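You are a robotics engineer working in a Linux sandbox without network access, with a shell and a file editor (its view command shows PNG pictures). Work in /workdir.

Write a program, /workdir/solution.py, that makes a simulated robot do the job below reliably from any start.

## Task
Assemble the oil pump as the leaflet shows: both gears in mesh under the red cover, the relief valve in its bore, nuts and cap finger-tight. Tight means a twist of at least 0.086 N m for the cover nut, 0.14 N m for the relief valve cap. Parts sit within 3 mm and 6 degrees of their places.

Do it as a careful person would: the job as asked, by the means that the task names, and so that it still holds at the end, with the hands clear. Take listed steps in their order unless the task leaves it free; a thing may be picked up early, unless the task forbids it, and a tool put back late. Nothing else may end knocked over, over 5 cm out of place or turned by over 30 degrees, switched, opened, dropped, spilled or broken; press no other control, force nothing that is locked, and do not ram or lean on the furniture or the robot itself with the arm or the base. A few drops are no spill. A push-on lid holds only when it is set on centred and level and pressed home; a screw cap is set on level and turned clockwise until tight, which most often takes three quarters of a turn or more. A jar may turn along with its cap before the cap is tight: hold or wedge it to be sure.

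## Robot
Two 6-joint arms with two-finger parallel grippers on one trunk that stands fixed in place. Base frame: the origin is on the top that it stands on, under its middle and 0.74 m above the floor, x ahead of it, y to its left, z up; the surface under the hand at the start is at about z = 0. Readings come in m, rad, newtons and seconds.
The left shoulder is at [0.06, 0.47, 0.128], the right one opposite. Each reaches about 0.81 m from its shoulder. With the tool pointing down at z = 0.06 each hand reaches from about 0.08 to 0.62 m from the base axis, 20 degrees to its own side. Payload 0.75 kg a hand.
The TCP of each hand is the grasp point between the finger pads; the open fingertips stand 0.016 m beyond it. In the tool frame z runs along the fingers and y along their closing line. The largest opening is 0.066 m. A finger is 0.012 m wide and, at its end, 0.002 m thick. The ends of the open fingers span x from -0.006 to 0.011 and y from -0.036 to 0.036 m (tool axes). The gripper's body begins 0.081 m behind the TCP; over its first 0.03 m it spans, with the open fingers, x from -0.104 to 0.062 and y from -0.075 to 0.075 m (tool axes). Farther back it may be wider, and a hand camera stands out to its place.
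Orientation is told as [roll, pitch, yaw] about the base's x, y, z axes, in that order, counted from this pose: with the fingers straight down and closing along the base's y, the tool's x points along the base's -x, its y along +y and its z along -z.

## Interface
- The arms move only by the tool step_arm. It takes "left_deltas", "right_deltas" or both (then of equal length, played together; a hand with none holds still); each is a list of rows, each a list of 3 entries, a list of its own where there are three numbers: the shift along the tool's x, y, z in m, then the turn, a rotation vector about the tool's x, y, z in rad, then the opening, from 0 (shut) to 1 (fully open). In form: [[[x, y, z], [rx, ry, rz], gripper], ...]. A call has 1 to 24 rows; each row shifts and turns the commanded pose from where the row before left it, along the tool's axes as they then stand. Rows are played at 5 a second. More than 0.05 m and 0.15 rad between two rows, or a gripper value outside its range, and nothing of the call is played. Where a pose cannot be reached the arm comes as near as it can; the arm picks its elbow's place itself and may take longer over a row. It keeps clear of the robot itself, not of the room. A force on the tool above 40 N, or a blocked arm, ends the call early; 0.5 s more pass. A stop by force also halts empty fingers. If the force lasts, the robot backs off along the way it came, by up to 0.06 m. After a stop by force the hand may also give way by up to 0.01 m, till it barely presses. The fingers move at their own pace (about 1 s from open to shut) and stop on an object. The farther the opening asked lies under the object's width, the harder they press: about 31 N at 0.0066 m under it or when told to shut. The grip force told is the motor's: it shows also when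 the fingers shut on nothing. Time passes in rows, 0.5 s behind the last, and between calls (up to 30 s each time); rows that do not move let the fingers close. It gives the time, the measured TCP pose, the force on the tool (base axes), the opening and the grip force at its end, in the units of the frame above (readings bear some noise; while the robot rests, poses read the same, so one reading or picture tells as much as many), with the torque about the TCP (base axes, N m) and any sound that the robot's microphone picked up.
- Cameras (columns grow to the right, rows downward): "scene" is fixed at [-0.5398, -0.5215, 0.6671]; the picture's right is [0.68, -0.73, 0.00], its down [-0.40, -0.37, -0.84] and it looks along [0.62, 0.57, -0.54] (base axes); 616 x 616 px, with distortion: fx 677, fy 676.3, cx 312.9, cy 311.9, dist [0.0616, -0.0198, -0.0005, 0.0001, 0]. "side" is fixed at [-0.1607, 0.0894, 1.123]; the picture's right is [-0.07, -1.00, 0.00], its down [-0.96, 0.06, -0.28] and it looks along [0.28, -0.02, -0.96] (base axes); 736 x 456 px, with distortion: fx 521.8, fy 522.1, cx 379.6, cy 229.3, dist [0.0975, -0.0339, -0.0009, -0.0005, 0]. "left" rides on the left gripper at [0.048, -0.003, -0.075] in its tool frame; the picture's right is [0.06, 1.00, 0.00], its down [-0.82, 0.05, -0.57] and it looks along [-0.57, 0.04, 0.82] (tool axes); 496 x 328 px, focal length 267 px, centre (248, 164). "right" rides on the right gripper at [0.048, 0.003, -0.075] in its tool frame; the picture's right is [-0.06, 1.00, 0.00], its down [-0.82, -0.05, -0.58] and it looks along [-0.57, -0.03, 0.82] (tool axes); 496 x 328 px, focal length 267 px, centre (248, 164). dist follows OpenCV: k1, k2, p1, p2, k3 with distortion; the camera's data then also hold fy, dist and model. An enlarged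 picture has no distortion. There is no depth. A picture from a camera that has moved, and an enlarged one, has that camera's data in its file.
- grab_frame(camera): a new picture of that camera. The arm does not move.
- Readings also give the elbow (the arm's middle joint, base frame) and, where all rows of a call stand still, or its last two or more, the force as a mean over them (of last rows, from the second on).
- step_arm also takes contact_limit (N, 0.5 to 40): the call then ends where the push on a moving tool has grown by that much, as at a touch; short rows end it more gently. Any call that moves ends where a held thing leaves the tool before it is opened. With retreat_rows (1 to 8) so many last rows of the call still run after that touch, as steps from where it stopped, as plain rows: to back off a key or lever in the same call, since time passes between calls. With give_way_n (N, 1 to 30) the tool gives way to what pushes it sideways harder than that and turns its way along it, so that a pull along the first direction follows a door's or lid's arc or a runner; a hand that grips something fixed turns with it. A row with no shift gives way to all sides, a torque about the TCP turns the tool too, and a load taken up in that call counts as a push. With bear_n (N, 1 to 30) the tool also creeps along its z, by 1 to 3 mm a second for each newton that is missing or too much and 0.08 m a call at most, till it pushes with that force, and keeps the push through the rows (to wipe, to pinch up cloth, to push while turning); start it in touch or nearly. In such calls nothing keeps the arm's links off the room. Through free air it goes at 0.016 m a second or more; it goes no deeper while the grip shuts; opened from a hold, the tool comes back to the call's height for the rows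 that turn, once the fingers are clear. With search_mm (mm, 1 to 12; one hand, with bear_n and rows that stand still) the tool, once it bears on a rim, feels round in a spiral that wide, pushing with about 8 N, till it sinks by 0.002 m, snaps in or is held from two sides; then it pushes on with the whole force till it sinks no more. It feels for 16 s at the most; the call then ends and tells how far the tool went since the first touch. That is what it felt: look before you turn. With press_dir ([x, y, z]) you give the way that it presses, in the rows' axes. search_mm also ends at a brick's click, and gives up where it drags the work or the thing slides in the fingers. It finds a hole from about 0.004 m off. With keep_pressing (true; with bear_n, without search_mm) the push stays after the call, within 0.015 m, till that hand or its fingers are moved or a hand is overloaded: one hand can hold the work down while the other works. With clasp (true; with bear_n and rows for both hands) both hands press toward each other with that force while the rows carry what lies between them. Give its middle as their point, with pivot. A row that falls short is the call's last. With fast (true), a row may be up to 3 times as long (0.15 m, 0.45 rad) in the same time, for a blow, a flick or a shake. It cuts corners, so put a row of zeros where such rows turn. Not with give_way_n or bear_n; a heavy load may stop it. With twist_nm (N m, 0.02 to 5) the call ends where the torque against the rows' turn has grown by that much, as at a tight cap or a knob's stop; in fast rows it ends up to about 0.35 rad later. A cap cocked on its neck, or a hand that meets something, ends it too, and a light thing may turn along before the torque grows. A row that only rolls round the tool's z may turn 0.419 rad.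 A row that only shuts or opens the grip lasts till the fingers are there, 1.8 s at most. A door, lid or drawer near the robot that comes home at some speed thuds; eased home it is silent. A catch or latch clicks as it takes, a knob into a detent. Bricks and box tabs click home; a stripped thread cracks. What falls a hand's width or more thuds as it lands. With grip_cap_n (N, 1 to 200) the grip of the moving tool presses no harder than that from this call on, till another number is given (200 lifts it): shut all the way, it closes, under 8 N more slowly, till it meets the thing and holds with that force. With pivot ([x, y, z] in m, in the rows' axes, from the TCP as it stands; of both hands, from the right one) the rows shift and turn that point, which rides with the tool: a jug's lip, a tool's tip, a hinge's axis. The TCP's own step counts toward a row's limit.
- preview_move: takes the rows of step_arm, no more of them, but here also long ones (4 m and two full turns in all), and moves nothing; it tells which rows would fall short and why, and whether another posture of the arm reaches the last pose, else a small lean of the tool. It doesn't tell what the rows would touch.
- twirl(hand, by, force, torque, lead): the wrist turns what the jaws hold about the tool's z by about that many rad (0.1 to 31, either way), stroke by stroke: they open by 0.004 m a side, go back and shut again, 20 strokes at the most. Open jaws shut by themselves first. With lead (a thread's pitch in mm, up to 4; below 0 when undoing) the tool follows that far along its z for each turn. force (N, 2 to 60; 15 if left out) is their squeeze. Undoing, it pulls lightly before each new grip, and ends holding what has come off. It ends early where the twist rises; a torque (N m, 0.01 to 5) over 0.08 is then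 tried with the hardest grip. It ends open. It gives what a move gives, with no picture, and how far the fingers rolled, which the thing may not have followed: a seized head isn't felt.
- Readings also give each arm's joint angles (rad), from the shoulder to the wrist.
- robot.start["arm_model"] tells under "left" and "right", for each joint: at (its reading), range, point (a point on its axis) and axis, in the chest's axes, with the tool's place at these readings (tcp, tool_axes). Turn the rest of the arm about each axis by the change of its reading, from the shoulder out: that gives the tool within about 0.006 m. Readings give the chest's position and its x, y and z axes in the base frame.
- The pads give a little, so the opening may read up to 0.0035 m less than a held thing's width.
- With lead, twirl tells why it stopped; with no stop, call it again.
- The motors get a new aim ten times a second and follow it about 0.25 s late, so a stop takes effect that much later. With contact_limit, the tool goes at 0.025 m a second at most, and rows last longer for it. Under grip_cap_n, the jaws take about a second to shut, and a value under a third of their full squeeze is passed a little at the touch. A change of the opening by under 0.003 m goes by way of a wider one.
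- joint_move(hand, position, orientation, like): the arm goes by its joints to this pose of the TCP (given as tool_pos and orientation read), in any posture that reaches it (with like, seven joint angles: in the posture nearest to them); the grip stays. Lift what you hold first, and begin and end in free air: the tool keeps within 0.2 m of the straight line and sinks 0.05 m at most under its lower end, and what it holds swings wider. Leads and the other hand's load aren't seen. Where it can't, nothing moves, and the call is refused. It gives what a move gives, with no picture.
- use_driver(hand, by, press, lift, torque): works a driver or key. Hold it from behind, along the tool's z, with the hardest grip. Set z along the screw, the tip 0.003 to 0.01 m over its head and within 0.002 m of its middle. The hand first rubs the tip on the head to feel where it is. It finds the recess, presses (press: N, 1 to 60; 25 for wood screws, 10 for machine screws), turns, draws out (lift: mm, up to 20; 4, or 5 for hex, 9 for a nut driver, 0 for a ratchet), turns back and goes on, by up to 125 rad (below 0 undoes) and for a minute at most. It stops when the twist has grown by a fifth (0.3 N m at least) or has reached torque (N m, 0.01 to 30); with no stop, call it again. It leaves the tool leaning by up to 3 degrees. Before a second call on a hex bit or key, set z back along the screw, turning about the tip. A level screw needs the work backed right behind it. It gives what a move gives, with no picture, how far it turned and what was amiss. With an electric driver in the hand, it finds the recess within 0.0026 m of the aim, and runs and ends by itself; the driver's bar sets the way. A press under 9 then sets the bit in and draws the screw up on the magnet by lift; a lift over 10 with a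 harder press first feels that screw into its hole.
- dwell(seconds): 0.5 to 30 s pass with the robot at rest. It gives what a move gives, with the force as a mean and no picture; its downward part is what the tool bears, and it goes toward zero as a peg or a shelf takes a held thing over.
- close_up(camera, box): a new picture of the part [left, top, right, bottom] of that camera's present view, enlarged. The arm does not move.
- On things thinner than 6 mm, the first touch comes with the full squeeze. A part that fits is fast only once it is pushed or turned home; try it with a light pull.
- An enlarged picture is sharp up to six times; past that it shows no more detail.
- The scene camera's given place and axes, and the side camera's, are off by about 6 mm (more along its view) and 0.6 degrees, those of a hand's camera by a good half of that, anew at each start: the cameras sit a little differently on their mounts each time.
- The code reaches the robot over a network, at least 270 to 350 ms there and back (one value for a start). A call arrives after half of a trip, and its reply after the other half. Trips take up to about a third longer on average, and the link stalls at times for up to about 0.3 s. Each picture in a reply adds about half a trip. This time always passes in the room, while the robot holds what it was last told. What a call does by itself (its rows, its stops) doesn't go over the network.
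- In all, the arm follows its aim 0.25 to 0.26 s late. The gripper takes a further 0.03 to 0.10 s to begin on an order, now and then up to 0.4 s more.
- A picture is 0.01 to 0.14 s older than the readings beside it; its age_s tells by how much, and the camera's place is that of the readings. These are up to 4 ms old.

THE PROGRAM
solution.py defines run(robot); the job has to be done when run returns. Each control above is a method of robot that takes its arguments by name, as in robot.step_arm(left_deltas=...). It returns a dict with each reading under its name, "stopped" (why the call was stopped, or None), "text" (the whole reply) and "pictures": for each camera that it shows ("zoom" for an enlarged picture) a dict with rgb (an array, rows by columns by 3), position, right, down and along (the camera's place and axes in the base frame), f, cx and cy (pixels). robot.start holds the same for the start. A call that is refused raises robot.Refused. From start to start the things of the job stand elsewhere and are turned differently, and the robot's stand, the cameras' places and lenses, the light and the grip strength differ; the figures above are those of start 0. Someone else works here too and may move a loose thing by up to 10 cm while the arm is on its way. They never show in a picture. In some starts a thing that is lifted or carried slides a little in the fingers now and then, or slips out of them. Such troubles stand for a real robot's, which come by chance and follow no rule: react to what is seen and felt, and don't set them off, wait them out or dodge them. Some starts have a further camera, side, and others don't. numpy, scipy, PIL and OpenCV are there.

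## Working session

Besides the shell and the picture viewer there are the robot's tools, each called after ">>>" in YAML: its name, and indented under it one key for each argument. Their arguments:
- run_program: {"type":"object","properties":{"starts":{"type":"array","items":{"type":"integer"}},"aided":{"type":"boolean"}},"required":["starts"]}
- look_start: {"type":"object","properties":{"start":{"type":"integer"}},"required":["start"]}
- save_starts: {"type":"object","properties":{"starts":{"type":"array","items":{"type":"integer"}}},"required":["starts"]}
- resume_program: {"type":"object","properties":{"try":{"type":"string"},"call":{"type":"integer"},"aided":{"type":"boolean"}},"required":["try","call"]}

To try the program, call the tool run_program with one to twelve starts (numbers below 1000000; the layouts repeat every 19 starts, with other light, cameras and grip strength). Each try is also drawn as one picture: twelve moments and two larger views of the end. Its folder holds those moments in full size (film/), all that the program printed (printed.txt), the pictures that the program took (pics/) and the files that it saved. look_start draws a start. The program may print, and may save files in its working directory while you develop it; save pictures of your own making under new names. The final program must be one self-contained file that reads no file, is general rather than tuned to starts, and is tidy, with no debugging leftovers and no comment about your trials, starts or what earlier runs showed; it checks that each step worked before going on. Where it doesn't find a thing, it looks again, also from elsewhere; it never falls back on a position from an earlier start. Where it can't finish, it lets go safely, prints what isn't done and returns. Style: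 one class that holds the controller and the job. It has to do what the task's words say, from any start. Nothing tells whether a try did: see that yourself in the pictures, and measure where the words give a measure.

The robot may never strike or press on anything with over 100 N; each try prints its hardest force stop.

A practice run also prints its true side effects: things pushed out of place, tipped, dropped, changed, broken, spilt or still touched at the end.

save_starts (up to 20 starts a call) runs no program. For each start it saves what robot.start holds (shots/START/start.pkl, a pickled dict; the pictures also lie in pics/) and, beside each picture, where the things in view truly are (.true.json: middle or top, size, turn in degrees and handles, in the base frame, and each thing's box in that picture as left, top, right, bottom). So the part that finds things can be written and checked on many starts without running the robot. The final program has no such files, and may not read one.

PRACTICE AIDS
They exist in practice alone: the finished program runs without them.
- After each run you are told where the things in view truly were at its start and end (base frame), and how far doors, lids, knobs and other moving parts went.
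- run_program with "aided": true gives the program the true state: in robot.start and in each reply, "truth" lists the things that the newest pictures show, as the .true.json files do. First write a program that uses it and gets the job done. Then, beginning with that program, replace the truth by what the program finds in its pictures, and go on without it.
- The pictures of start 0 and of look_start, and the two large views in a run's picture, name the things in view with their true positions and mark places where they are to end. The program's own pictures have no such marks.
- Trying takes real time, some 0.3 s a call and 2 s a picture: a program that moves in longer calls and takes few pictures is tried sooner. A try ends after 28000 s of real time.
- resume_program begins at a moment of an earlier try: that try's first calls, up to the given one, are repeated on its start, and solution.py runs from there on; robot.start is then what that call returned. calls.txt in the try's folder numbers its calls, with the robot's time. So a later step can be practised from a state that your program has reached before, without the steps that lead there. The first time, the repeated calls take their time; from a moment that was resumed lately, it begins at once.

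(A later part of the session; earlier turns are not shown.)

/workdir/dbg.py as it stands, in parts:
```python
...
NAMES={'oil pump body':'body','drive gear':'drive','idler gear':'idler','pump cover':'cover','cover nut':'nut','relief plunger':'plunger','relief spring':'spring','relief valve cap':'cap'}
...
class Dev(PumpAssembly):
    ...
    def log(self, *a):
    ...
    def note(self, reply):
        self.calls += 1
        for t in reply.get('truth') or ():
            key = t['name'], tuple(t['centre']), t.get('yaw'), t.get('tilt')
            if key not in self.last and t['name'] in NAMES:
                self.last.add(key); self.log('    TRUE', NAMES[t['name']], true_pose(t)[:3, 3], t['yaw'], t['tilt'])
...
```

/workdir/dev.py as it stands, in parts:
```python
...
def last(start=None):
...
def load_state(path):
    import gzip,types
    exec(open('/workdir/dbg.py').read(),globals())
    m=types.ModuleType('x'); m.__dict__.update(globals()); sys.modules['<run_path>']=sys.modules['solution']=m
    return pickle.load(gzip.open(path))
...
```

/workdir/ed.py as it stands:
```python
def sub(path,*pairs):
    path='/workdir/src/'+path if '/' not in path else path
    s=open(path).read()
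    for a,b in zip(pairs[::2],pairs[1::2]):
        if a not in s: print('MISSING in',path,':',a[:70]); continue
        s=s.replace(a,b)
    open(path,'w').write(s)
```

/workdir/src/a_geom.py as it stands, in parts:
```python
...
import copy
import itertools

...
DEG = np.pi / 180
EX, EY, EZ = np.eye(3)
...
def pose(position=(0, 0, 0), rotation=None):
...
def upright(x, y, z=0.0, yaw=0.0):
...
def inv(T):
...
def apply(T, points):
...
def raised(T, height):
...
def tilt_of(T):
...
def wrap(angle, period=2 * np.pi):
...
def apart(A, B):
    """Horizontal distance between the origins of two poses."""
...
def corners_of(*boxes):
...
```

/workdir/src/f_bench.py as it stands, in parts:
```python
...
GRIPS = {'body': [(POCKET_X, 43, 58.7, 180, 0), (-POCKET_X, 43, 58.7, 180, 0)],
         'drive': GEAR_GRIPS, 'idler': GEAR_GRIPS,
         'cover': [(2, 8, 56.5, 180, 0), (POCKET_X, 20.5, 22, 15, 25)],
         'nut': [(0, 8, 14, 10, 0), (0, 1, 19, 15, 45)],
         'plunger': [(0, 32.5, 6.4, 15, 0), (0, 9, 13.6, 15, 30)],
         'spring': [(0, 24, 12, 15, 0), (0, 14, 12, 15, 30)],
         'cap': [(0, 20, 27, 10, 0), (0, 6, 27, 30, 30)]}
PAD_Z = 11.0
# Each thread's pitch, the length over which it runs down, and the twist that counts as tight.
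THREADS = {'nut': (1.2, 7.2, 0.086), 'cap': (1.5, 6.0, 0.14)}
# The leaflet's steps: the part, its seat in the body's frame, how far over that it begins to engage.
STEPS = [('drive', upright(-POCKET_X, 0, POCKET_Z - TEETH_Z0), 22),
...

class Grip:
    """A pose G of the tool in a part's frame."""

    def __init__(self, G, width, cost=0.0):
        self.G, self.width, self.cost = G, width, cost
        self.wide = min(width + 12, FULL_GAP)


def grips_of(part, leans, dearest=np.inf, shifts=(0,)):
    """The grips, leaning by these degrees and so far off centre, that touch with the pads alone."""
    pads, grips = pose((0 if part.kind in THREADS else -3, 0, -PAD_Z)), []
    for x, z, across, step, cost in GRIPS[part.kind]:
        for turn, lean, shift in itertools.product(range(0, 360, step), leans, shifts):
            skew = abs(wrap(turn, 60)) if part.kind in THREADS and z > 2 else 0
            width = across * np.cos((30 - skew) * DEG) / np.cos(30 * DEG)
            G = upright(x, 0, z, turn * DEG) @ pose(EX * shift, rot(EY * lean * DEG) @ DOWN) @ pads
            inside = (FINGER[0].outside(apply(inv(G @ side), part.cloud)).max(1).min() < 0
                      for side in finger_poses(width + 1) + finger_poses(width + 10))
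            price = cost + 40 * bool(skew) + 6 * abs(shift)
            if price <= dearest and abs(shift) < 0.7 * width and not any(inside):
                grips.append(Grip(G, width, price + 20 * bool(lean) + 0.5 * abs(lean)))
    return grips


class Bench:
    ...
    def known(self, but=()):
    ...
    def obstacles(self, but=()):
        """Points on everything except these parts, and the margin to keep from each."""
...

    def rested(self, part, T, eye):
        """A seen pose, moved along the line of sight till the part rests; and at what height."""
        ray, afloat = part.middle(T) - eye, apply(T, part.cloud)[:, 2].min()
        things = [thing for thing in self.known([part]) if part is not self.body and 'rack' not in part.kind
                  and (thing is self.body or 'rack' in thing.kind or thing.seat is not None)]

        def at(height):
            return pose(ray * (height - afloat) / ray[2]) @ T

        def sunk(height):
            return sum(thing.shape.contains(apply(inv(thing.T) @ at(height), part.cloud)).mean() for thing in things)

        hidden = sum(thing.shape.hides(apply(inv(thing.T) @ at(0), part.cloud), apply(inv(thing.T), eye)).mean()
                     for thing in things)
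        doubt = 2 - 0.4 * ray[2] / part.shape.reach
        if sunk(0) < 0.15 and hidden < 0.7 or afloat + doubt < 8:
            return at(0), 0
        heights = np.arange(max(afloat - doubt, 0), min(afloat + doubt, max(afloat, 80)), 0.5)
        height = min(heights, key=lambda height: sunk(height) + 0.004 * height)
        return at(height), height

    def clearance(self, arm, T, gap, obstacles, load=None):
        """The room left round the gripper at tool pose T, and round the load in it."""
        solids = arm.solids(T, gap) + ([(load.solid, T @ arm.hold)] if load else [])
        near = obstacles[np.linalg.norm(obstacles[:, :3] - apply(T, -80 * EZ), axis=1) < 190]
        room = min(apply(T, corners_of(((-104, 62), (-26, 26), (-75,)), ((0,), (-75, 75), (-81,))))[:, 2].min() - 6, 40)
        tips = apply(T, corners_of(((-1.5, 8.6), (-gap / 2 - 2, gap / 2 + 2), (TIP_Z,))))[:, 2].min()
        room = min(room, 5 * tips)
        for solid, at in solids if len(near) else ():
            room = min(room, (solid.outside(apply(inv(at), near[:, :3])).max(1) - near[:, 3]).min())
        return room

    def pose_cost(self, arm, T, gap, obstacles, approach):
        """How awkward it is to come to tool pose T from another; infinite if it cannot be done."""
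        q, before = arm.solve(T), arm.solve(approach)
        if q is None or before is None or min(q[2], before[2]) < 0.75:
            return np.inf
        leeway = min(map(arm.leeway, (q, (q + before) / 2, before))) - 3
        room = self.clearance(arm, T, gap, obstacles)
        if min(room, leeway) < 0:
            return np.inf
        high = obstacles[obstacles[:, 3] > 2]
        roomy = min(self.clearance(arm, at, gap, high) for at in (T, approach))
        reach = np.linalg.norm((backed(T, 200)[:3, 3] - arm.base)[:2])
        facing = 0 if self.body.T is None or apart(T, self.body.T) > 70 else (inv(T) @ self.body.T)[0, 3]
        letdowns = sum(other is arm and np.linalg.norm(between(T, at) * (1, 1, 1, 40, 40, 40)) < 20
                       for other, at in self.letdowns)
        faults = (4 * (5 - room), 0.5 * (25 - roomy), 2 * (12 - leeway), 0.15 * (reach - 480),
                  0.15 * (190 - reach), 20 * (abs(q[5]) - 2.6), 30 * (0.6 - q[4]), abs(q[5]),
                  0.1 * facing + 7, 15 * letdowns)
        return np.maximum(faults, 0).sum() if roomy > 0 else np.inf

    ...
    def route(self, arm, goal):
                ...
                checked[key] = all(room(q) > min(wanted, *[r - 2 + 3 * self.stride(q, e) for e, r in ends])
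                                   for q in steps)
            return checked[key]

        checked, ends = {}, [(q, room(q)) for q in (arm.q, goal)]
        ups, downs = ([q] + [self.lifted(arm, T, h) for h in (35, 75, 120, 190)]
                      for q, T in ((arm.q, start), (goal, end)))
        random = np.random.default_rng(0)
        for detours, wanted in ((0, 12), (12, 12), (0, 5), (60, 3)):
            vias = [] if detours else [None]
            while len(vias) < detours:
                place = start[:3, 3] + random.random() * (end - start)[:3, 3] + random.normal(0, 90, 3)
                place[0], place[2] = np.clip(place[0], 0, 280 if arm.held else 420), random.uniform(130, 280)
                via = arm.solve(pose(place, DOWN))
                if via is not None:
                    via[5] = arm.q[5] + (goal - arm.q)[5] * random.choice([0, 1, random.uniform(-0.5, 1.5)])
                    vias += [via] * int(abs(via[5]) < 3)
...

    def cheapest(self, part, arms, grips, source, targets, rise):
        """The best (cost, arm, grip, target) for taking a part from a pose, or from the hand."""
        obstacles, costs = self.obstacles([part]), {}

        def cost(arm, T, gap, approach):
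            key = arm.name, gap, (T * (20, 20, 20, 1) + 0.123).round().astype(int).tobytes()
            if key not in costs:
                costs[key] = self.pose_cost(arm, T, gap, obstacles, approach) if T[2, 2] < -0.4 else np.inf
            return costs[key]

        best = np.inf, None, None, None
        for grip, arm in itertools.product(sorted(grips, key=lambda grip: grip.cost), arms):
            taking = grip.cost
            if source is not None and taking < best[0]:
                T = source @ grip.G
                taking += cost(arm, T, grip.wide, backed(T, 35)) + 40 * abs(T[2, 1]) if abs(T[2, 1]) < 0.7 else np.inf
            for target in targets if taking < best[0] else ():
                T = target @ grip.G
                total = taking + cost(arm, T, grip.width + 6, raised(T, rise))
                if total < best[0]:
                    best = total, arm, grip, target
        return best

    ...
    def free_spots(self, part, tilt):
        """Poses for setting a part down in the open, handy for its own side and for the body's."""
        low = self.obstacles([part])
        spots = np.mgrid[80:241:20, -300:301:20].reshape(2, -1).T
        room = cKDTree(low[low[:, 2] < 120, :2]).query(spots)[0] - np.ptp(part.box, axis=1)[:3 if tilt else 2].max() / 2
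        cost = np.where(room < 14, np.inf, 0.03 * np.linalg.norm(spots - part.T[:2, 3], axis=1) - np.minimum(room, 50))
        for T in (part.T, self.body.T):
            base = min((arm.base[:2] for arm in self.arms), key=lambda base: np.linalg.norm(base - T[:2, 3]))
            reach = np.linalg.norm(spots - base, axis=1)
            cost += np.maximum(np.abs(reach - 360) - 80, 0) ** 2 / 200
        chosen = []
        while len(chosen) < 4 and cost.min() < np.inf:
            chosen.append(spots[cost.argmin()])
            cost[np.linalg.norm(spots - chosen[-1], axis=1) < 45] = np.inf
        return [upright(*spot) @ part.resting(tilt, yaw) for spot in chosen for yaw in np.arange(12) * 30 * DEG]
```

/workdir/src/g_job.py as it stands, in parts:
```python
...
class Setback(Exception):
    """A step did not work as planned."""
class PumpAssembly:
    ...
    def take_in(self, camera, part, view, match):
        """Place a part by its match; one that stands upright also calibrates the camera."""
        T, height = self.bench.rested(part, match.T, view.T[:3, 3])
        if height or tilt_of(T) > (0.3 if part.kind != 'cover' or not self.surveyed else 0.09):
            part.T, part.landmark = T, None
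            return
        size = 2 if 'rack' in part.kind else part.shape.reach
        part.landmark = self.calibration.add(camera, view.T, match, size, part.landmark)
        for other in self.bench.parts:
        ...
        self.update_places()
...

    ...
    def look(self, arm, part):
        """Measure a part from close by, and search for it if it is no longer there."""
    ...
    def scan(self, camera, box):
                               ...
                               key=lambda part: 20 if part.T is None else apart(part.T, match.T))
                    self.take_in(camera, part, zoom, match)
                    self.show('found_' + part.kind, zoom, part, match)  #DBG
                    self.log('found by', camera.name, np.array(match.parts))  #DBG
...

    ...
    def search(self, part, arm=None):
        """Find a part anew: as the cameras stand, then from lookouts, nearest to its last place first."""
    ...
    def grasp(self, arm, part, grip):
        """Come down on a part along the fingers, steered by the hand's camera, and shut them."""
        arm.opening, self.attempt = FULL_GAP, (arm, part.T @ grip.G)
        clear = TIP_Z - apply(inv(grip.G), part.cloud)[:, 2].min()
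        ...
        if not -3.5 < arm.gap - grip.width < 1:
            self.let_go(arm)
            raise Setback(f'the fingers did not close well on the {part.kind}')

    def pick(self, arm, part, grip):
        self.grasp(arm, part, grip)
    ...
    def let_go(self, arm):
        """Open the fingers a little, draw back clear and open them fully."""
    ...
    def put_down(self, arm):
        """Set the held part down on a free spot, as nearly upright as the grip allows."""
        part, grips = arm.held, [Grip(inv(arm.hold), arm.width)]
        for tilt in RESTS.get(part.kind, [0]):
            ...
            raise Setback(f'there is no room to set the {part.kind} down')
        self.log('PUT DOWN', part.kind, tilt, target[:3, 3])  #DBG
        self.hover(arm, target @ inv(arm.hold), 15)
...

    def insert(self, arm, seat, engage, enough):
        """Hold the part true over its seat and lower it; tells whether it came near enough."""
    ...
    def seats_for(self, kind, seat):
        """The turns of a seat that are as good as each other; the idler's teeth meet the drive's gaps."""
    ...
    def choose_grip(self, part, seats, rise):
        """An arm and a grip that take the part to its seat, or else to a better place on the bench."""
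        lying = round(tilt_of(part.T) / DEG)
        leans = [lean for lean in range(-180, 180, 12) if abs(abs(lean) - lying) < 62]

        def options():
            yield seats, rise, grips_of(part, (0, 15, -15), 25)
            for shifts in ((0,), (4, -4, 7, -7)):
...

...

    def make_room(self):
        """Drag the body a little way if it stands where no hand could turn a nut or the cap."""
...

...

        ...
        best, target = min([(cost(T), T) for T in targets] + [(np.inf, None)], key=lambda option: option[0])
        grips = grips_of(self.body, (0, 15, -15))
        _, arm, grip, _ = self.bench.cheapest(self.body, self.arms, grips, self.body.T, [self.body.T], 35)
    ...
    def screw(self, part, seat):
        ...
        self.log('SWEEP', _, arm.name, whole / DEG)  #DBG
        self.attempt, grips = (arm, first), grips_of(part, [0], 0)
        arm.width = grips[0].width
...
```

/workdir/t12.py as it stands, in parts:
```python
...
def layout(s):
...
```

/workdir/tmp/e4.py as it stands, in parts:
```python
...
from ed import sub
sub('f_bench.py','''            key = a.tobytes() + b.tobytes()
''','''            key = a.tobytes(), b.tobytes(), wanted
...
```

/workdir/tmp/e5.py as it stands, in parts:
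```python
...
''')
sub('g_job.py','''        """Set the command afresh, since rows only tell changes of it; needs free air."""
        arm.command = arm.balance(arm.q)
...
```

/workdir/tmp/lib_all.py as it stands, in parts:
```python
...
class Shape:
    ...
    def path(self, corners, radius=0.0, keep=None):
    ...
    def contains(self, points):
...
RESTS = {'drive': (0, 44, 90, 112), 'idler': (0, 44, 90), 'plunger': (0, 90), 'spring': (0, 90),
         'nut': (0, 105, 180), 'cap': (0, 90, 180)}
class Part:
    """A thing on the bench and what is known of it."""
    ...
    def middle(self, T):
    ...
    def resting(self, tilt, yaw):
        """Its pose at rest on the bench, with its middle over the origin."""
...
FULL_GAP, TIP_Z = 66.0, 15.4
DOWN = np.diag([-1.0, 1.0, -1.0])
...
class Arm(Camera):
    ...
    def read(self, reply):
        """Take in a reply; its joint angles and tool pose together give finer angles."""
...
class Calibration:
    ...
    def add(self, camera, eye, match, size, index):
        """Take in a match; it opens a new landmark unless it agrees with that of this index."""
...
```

View /workdir/tmp/m.png

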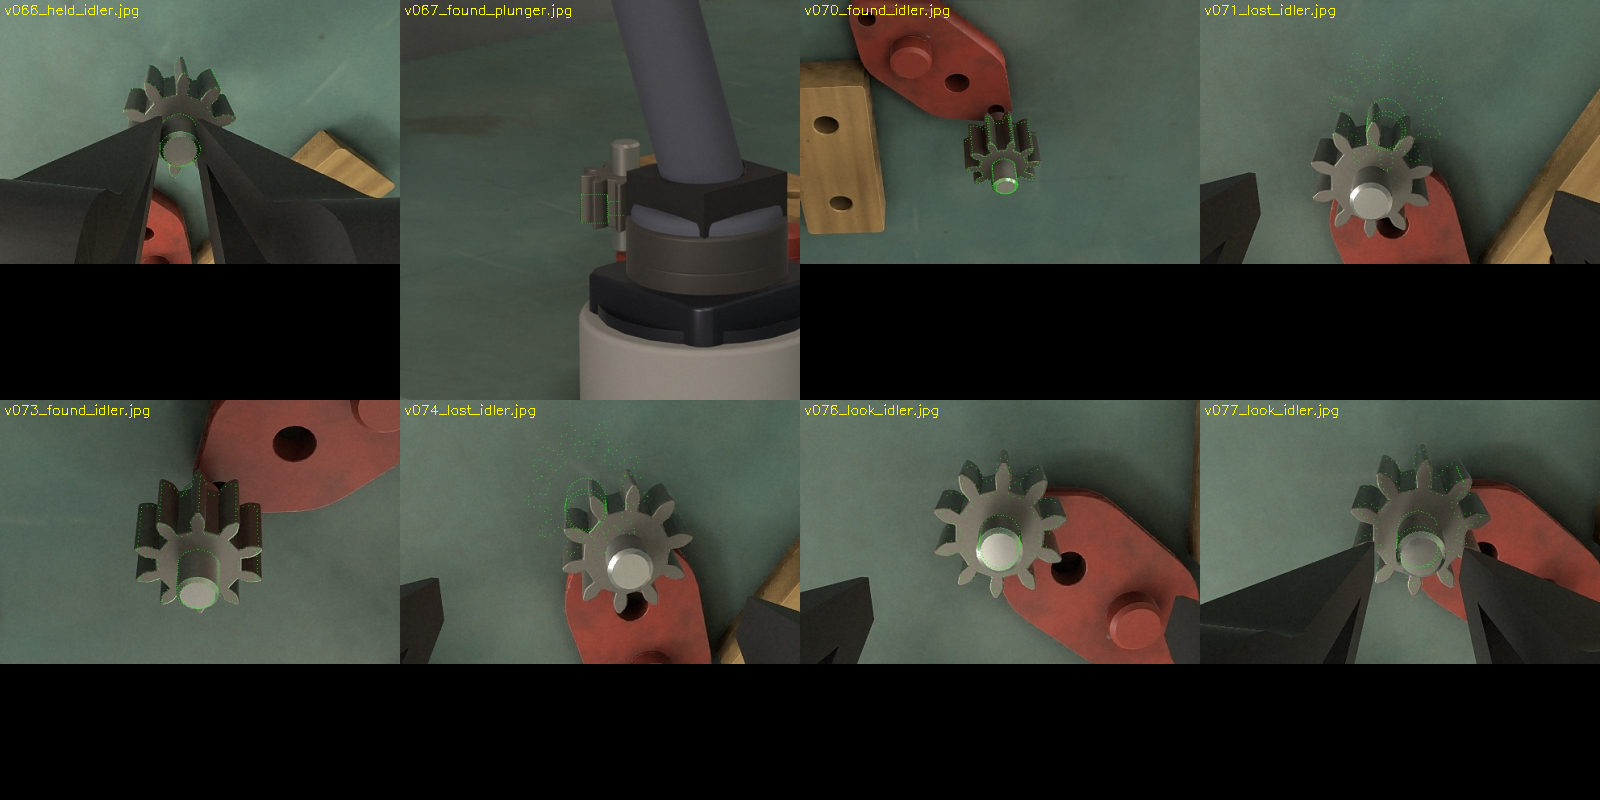

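```bash
cd /workdir && cat > tmp/e6.py <<'E'
import sys; sys.path.insert(0,'/workdir')
from ed import sub
def cut(f,a,b,new):
    p='/workdir/src/'+f; s=open(p).read(); i=s.index(a); k=s.index(b,i) if b else len(s); open(p,'w').write(s[:i]+new+s[k:])
cut('f_bench.py','    def rested(','    def clearance(','''    def rested(self, part, T, eye, doubt):
        """A seen pose, moved along the line of sight till the part rests on something; and how high."""
        if not part.shape.period and tilt_of(T) > 0.3:
            T = T @ upright(0, 0, 0, wrap(np.arctan2(T[2, 1], T[2, 0]), np.pi / 2))
        ray, cloud = part.middle(T) - eye, apply(T, part.cloud)
        heights = np.arange(1 if part is self.body or 'rack' in part.kind else 85)
        shifts = np.outer(heights - cloud[:, 2].min(), ray / ray[2])
        sunk, sinking = (sum((thing.shape.contains(apply(inv(thing.T), cloud + shifts[:, None] - EZ * depth)).mean(1)
                              for thing in self.known([part])), 0 * heights) for depth in (0, 2.5))
        doubt -= 0.15 * ray[2] / part.shape.reach
        cost = (shifts[:, 2] / doubt) ** 2 + 100 * sunk + (heights > 0) * np.where(sinking > sunk, 12, 80)
        return pose(shifts[cost.argmin()]) @ T, cost.argmin()

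''')
sub('f_bench.py',
'''        tips = apply(T, corners_of(((-1.5, 8.6), (-gap / 2 - 2, gap / 2 + 2), (TIP_Z,))))[:, 2].min()
        room = min(room, 5 * tips)
''','''        room = min(room, 5 * tips_height(T, gap))
''',
'''        self.wide = min(width + 12, FULL_GAP)
''','''        self.wide = min(width + 12, FULL_GAP)
        self.spin = upright(0, 0, 0, -np.arctan2(G[1, 1], G[0, 1]))  # turns the closing line onto x

    def at(self, T):
        """The tool's pose for the part at T, raised a little if the fingertips would meet the bench."""
        T = T @ self.G
        return raised(T, min(max(1 - tips_height(T, self.wide), 0), 3.5))
''',
'''class Grip:''','''def tips_height(T, gap):
    return T[2] @ (3.5, 0, TIP_Z, 1) - 5 * abs(T[2, 0]) - (gap / 2 + 2) * abs(T[2, 1])


class Grip:''',
'''PAD_Z = 11.0
''','''PAD_Z = 11.0
# The tilts at which a kind may be let go on the bench; from under 42 degrees it falls upright.
RELEASES = {**RESTS, 'nut': (0, 20, 40, 90, 105, 180), 'cap': (0, 15, 90, 180)}
''',
'''    def cheapest(self, part, arms, grips, source, targets, rise):
        """The best (cost, arm, grip, target) for taking a part from a pose, or from the hand."""
''','''    def cheapest(self, part, arms, grips, source, targets, rise, spun=False):
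        """The best (cost, arm, grip, target) for taking a part from a pose, or from the hand.

        If spun, the targets turn about their own axes so that the fingers close level.
        """
''',
'''                T = source @ grip.G
''','''                T = grip.at(source)
''',
'''                T = target @ grip.G
                total''','''                target = target @ grip.spin if spun else target
                T = grip.at(target)
                total''',
'''((0, 12), (12, 12), (0, 5), (60, 3))''','''((0, 12), (12, 12), (0, 5), (0, 0), (40, 3))''',
'''30 * (0.6 - q[4]), abs(q[5]),
''','''30 * (0.6 - q[4]), abs(q[5]),
                  200 * (q[2] - 2.55),''','''2.55),                  0.1''','''2.55), 0.1''',
'''        return [upright(*spot) @ part.resting(tilt, yaw) for spot in chosen for yaw in np.arange(12) * 30 * DEG]
''','''        return [upright(*spot) @ part.resting(lean, yaw * DEG)
                for spot in chosen for yaw in range(0, 360, 30) for lean in {tilt, -tilt}]

    def relay(self, part, source, tilts):
        """An arm and a grip that set a part down in the open, at the first of these tilts that will do."""
        leans = [lean for lean in range(-180, 180, 12) if abs(abs(lean) - tilt_of(source) / DEG) < 62]
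        for shifts in ((0,), (4, -4, 7, -7)):
            grips = grips_of(part.kind, tuple(leans), np.inf, shifts)
            for tilt in tilts:
                _, arm, grip, _ = self.cheapest(part, self.arms, grips, source, self.free_spots(part, tilt), 35, True)
                if arm:
                    return arm, grip
        return None

    def righting(self, part, source):
        """An arm and a grip that set a part down upright, or nearer to that than it is at source."""
        tilts = [tilt for tilt in RELEASES.get(part.kind, [0]) if not tilt or tilt < tilt_of(source) / DEG - 30]
        return self.relay(part, source, tilts)

    def resting_place(self, arm):
        """A pose for setting the held part down: upright, or else lying so that it can be righted."""
        part, grips, makeshift = arm.held, [Grip(inv(arm.hold), arm.width)], None
        for tilt in RELEASES.get(part.kind, [0]):
            options = [self.cheapest(part, [arm], grips, None, [T], 35, True) for T in self.free_spots(part, tilt)]
            for cost, _, _, T in sorted(options, key=lambda option: option[0])[:8]:
                if cost < np.inf and (tilt < 42 or self.righting(part, T)):
                    return T
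                makeshift = T if makeshift is None else makeshift
        return makeshift
''',
'''def grips_of(part, leans, dearest=np.inf, shifts=(0,)):''','''@functools.cache
def grips_of(kind, leans, dearest=np.inf, shifts=(0,)):''',
'''    pads, grips = pose((0 if part.kind in THREADS else -3, 0, -PAD_Z)), []
    for x, z, across, step, cost in GRIPS[part.kind]:''','''    pads, cloud, grips = pose((0 if kind in THREADS else -3, 0, -PAD_Z)), Part(kind).cloud, []
    for x, z, across, step, cost in GRIPS[kind]:''',
'if part.kind in THREADS and z > 2','if kind in THREADS and z > 2','inv(G @ side), part.cloud)','inv(G @ side), cloud)',
'grips_of(part, [0], 0)','grips_of(part.kind, (0,), 0)')
sub('a_geom.py','import itertools','import functools\nimport itertools')
cut('g_job.py','        lying = round(tilt_of(part.T) / DEG)','    def make_room','''        grips = grips_of(part.kind, (0, 15, -15), 25)
        _, arm, grip, _ = self.bench.cheapest(part, self.arms, grips, part.T, seats, rise)
        as_it_lies = [tilt for tilt in RESTS.get(part.kind, []) if tilt and abs(tilt - tilt_of(part.T) / DEG) < 30]
        plan = (arm, grip) if arm else self.bench.righting(part, part.T) or self.bench.relay(part, part.T, as_it_lies)
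        if not plan:
            raise Setback(f'no hand can take the {part.kind}')
        self.log('PLAN', part.kind, plan[0].name, plan[1].cost, 'lean', 180 - tilt_of(plan[1].G) / DEG, 'direct', bool(arm))  #DBG
        return plan

''')
cut('g_job.py','        part, grips = arm.held, [Grip(','        self.log(\'PUT DOWN','''        part, target = arm.held, self.bench.resting_place(arm)
        if target is None:
            raise Setback(f'there is no room to set the {part.kind} down')
        self.attempt = arm, target @ inv(arm.hold)
''')
sub('g_job.py',"part.kind, tilt, target[:3, 3])","part.kind, round(tilt_of(target) / DEG), target[:3, 3])",
'grips_of(part, [0], 0)','grips_of(part.kind, (0,), 0)','grips_of(self.body, ',"grips_of('body', ",'grips_of(part, (0','grips_of(part.kind, (0',
'part.T @ grip.G','grip.at(part.T)',
'''        T, height = self.bench.rested(part, match.T, view.T[:3, 3])''','''        T, height = self.bench.rested(part, match.T, view.T[:3, 3], 1.5 if self.surveyed else 15)''',
'''                    self.take_in(camera, part, zoom, match)
''','''                    if part.T is not None and self.spot(camera, part):
                        continue
                    self.take_in(camera, part, zoom, match)
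''',
'''        self.let_go(arm)
        self.look(arm, part)
''','''        self.let_go(arm)
        if not self.spot(arm, part):
            self.search(part, arm)
''')
sub('/workdir/dbg.py',"""            if key not in self.last and t['name'] in NAMES:""","""            if key not in self.last and t['name'] not in NAMES: self.last.add(key); self.log('    TRUE other', *key)
            if key not in self.last and t['name'] in NAMES:""")
E
python3 tmp/e6.py; cat > t29.py <<'E'
# planner test for fallen parts
import sys; sys.path.insert(0,'/workdir')
from t12 import *
rng=np.random.default_rng(int(sys.argv[1]))
for n in range(int(sys.argv[2])):
    s=int(rng.integers(19)); j=layout(s); kind,tilt=[('spring',90),('plunger',90),('nut',105),('nut',180),('cap',90),('cap',180),('idler',90),('idler',44),('drive',90),('drive',112)][n%10]
    for part,seat,engage in j.steps:
        if part.kind==kind: break
        part.seat=seat; part.T=j.body.T@seat; j.fitted.append(part)
    ob=j.bench.obstacles([part]); tree=cKDTree(ob[ob[:,2]<60,:2]); c=part.T[:2,3]
    while True:
        T=upright(*(c+rng.normal(0,50,2)))@part.resting(tilt,rng.uniform(0,7))
        if tree.query(apply(T,part.cloud)[:,:2])[0].min()>5 and apart(T,j.body.T)>65 and 0<T[0,3]<320 and np.hypot(*T[:2,3])>50 and min(np.linalg.norm(T[:2,3]-a.base[:2]) for a in j.arms)>100: break
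    part.T=T; o='%d %s %d %s: '%(s,kind,tilt,T[:2,3].round()); t0=time.time()
    try:
        for k in range(6):
            seats=j.seats_for(kind,seat); a,g=j.choose_grip(part,seats,engage+27); a.held=part; a.hold=inv(g.at(part.T))@part.T; a.width=g.width
            o+=a.name[0].upper()+'/%d'%round(180-tilt_of(g.G)/DEG)
            if j.bench.cheapest(part,[a],[Grip(inv(a.hold),a.width)],None,seats if g.G[2,2]<-.9 else [],engage+20)[3] is not None: o+=' in'; break
            T=j.bench.resting_place(a); a.held=None
            if T is None: o+=' NOROOM'; break
            t=round(tilt_of(T)/DEG); o+='>%d '%t
            part.T=upright(*T[:2,3],0,1) if t<42 else T
        else: o+=' LOOP'
    except Setback as e: o+=' FAIL'
    print(o,'%.0fs'%(time.time()-t0),flush=True)
E
(timeout 550 python3 t29.py 0 20 > tmp/p0.txt 2>&1 & timeout 550 python3 t29.py 1 20 > tmp/p1.txt 2>&1; wait); cat tmp/p0.txt tmp/p1.txt | cut -c1-150
```

```text
16 spring 90 [ 11. 121.]: L/96>90 L/60>0 R/0 in 6s
12 plunger 90 [248. 141.]: L/48>0 L/0 in 1s
18 nut 105 [ 209. -351.]: R/96>40 L/0 in 2s
13 nut 180 [ 267. -352.]: R/144>90 R/72>40 R/0 in 11s
14 cap 90 [ 127. -317.]: R/36>0 R/0 in 1s
13 cap 180 [ 132. -142.]: R/144>90 R/60>0 R/0 in 8s
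0 idler 90 [ 75. 239.]: L/36>0 L/0 in 1s
2 idler 44 [177. 257.]: L/0 in 0s
7 drive 90 [ 100. -113.]: L/48>0 L/0 in 1s
13 drive 112 [ 94. -65.]: R/72>44 R/15 in 3s
1 spring 90 [ 235. -325.]: R/60>0 R/15 in 2s
17 plunger 90 [262.   4.]: L/60>0 R/0 in 1s
6 nut 105 [  81. -296.]: R/60>20 R/0 in 2s
16 nut 180 [115. 135.]: L/144>90 R/36>0 L/0 in 6s
10 cap 90 [ 114. -315.]: R/60>0 L/0 in 1s
2 cap 180 [ 241. -145.]: R/144>90 R/60>15 R/0 in 8s
17 idler 90 [158. 299.]: L/48>0 R/0 in 0s
1 idler 44 [214. 287.]: R/15 in 0s
7 drive 90 [118. -75.]: R/60>0 L/0 in 1s
8 drive 112 [  80. -306.]: R/108>90 L/60>0 R/0 in 5s
8 spring 90 [140. 287.]: L/60>0 R/0 in 1s
9 plunger 90 [ 217. -231.]: R/48>0 R/0 in 3s
4 nut 105 [  29. -118.]: R/60>20 R/0 in 2s
7 nut 180 [ 169. -196.]: R/144>90 L/60>20 L/0 in 10s
2 cap 90 [ 299. -137.]: R/72>15 R/0 in 2s
5 cap 180 [  87. -114.]: R/144>90 R/72>15 R/0 in 17s
1 idler 90 [210. 249.]: L/60>0 R/0 in 1s
5 idler 44 [  1. 249.]: L/0 in 0s
8 drive 90 [  43. -325.]: R/120>90 R/60>0 R/0 in 5s
11 drive 112 [286. 330.]: L/72>44 L/15 in 2s
14 spring 90 [  63. -302.]: R/60>0 R/0 in 3s
14 plunger 90 [ 175. -217.]: R/48>0 R/0 in 1s
13 nut 105 [ 298. -316.]: R/60>20 R/0 in 2s
12 nut 180 [  58. -231.]: R/144>90 R/60>20 R/0 in 8s
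10 cap 90 [ 119. -287.]: R/72>15 L/0 in 1s
11 cap 180 [  55. -141.]: R/144>90 R/72>15 R/0 in 8s
16 idler 90 [ 241. -334.]: R/36>0 R/0 in 1s
15 idler 44 [291. 401.]: L/15 in 0s
14 drive 90 [128.   2.]: L/60>0 R/0 in 1s
3 drive 112 [ 169. -138.]: R/72>44 R/15 in 2s
```

```bash
cd /workdir && ls && wc -l src/*.py && cat mk.sh full.py drop.py dbg.py
```

```text
__pycache__
dbg.py
dev.py
dr.py
drop.py
ed.py
ev.sh
exp1.py
exp10.py
exp11.py
exp2.py
exp3.py
exp4.py
exp5.py
exp6.py
exp7.py
exp8.py
exp9.py
fake.py
fric.py
full.py
hs.py
layouts.txt
lg.sh
mk.sh
mont.py
mv.py
pics
plot.py
rect.py
runs
seg.sh
shots
skip.py
solution.py
src
start0
t1.py
t10.py
t11.py
t12.py
t13.py
t14.py
t15.py
t16.py
t17.py
t18.py
t19.py
t2.py
t20.py
t21.py
t22.py
t23.py
t24.py
t25.py
t26.py
t27.py
t28.py
t29.py
t3.py
t4.py
t5.py
t6.py
t7.py
t8.py
t9.py
tmp
tw.py
  111 src/a_geom.py
  282 src/b_shapes.py
  190 src/c_view.py
  294 src/d_arm.py
  141 src/e_find.py
  294 src/f_bench.py
  693 src/g_job.py
 2005 total
cat src/[a-y]_*.py dbg.py $1 > solution.py; python3 -m py_compile solution.py
def run(robot):
    j=Dev(robot)
    try:
        j.assemble()
        for a in j.arms: j.park(a)
        print('finished')
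    except Exception as e: print(repr(e)); j.log(traceback.format_exc())
    j.state('end')
class Drop(Dev):
    def screw(self,part,seat): return True
    def pick(self,arm,part,grip):
        self.origin=(part.T@grip.G)[:3,3]; super().pick(arm,part,grip)
    def send(self,arm,commands,**o):
        if arm.held and arm.held is not self.body and len(commands)>8 and arm.held not in self.dropped and arm.opening==0:
            dist=self.rng.uniform(35,130)
            k=[i for i,c in enumerate(commands) if np.linalg.norm(arm.tool(c)[:3,3]-self.origin)>dist]
            if k and k[0]>0:
                self.dropped.append(arm.held); rows=[]; order=self.order
                self.order=lambda c,**a:(rows.extend(a[arm.name+'_deltas']),dict(stopped=None))[1]
                super().send(arm,commands[:k[0]+3]); del self.order
                rows+=[[[0,0,0],[0,0,0],0] for _ in range(3)]
                for r in rows[k[0]:]: r[2]=min(1,(arm.width+5)/66)
                for f in range(0,len(rows),24): self.order('step_arm',**{arm.name+'_deltas':rows[f:f+24]})
                self.order('step_arm',**{arm.name+'_deltas':[[[0,0,0],[0,0,0],0]]*6})
                self.log('INDUCED',arm.held.kind,dist,arm.tool()[:3,3],arm.gap); arm.adrift=True; self.attempt=None
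                raise Setback('induced drop')
        return super().send(arm,commands,**o)
    def persist(self,action,*a):
        try: super().persist(action,*a)
        except Setback as e:
            self.log('FAILED',a[0].kind,e); self.state('FAIL'); cv2.imwrite('fail_%d.jpg'%self.calls,self.close_up(self.watchers[0],np.eye(4),((-50,400),(-350,350),(0,))).rgb[:,:,::-1])
            for arm in self.arms:
                if arm.held: self.let_go(arm)
            self.failed=a[0]
    def assemble(self):
        self.persist(self.survey)
        for part,seat,engage in self.steps:
            self.failed=None; self.persist(self.fit,part,seat,engage)
            if self.failed: part=Part(part.kind); part.seat=seat
            else: self.body.shape.riders += ((part.shape, part.seat),)
            self.fitted.append(part); self.state('DONE '+part.kind)
def run(robot):
    j=Drop(robot); j.dropped=[]; j.rng=np.random.default_rng(int(robot.start['pictures']['scene']['rgb'].sum()))
    try:
        j.assemble()
        for a in j.arms: j.park(a)
        print('finished')
    except Exception as e: print(repr(e)); j.log(traceback.format_exc())
    j.state('end')
import pickle, time, traceback, types, sys, gzip
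np.set_printoptions(precision=2, suppress=True, linewidth=200)
K = np.array([1, 1, 1, 57.3, 57.3, 57.3])
NAMES={'oil pump body':'body','drive gear':'drive','idler gear':'idler','pump cover':'cover','cover nut':'nut','relief plunger':'plunger','relief spring':'spring','relief valve cap':'cap'}
def true_pose(t):
    k=NAMES[t['name']]; c=np.array(t['centre'])*1000
    T=upright(c[0],c[1],t['foot_top_z'][0]*1000,t['yaw']*DEG)
    if k=='body': T=T@pose((0,-11.5,0))
    return T
class Dev(PumpAssembly):
    def __init__(self, robot):
        self.reply = robot.start; self.moves = []; self.n = 0; self.t0 = time.time(); self.lf = open('log.txt', 'w'); self.last = set(); self.calls = 0
        super().__init__(robot)
    def order(self, *a, **k):
        self.calls += 1
        return super().order(*a, **k)
    def log(self, *a):
        print('%d:%.0f/%.0f' % (self.calls, self.reply['time_s'], time.time() - self.t0), *[round(float(x), 3) if isinstance(x, (float, np.floating)) else x for x in a], file=self.lf, flush=True)
    def note(self, reply):
        self.calls += 1
        for t in reply.get('truth') or ():
            key = t['name'], tuple(t['centre']), t.get('yaw'), t.get('tilt')
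            if key not in self.last and t['name'] not in NAMES: self.last.add(key); self.log('    TRUE other', *key)
            if key not in self.last and t['name'] in NAMES:
                self.last.add(key); self.log('    TRUE', NAMES[t['name']], true_pose(t)[:3, 3], t['yaw'], t['tilt'])
    def show(self, name, view, part, match):
        self.n += 1
        T = match.T if name.startswith(('lost', 'onbody')) else part.T
        self.log('#%d' % self.n, name, 'share', match.share, match.count, 'T', T[:3, 3], 'yaw %.1f tilt %.1f' % (yaw_of(T) / DEG, tilt_of(T) / DEG), 'lm', part.landmark)
        im = view.rgb[:, :, ::-1].copy()
        for u, v in view.outline(part.shape, T)[2][::2]: im[int(round(v)), int(round(u))] = (0, 255, 0)
        cv2.imwrite('v%03d_%s.jpg' % (self.n, name.replace(' ', '')), im)
    def state(self, tag):
        self.log('STATE', tag, 'cpu', time.process_time())
        for a in self.arms: self.log(a.name, a.errors[:6] * K, a.errors[6:] / DEG, a.trim[1] * 1e3, a.trim[-1] * 1e3)
        pickle.dump(self.moves, open('moves.pkl', 'wb'))
        mod = types.ModuleType(Arm.__module__); mod.__dict__.update(globals()); sys.modules[Arm.__module__] = mod
        with gzip.open('state_%d.pkl.gz' % self.calls, 'wb', 1) as f: pickle.dump({k: v for k, v in self.__dict__.items() if k not in ('robot', 'lf')}, f)
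    @classmethod
    def load(cls, robot, path):
        mod = types.ModuleType(Arm.__module__); mod.__dict__.update(globals()); sys.modules[Arm.__module__] = sys.modules['<run_path>'] = mod
        j = cls.__new__(cls); j.__dict__.update(pickle.load(gzip.open(path))); j.robot = robot; j.lf = open('log.txt', 'w'); j.t0 = time.time()
        return j
```

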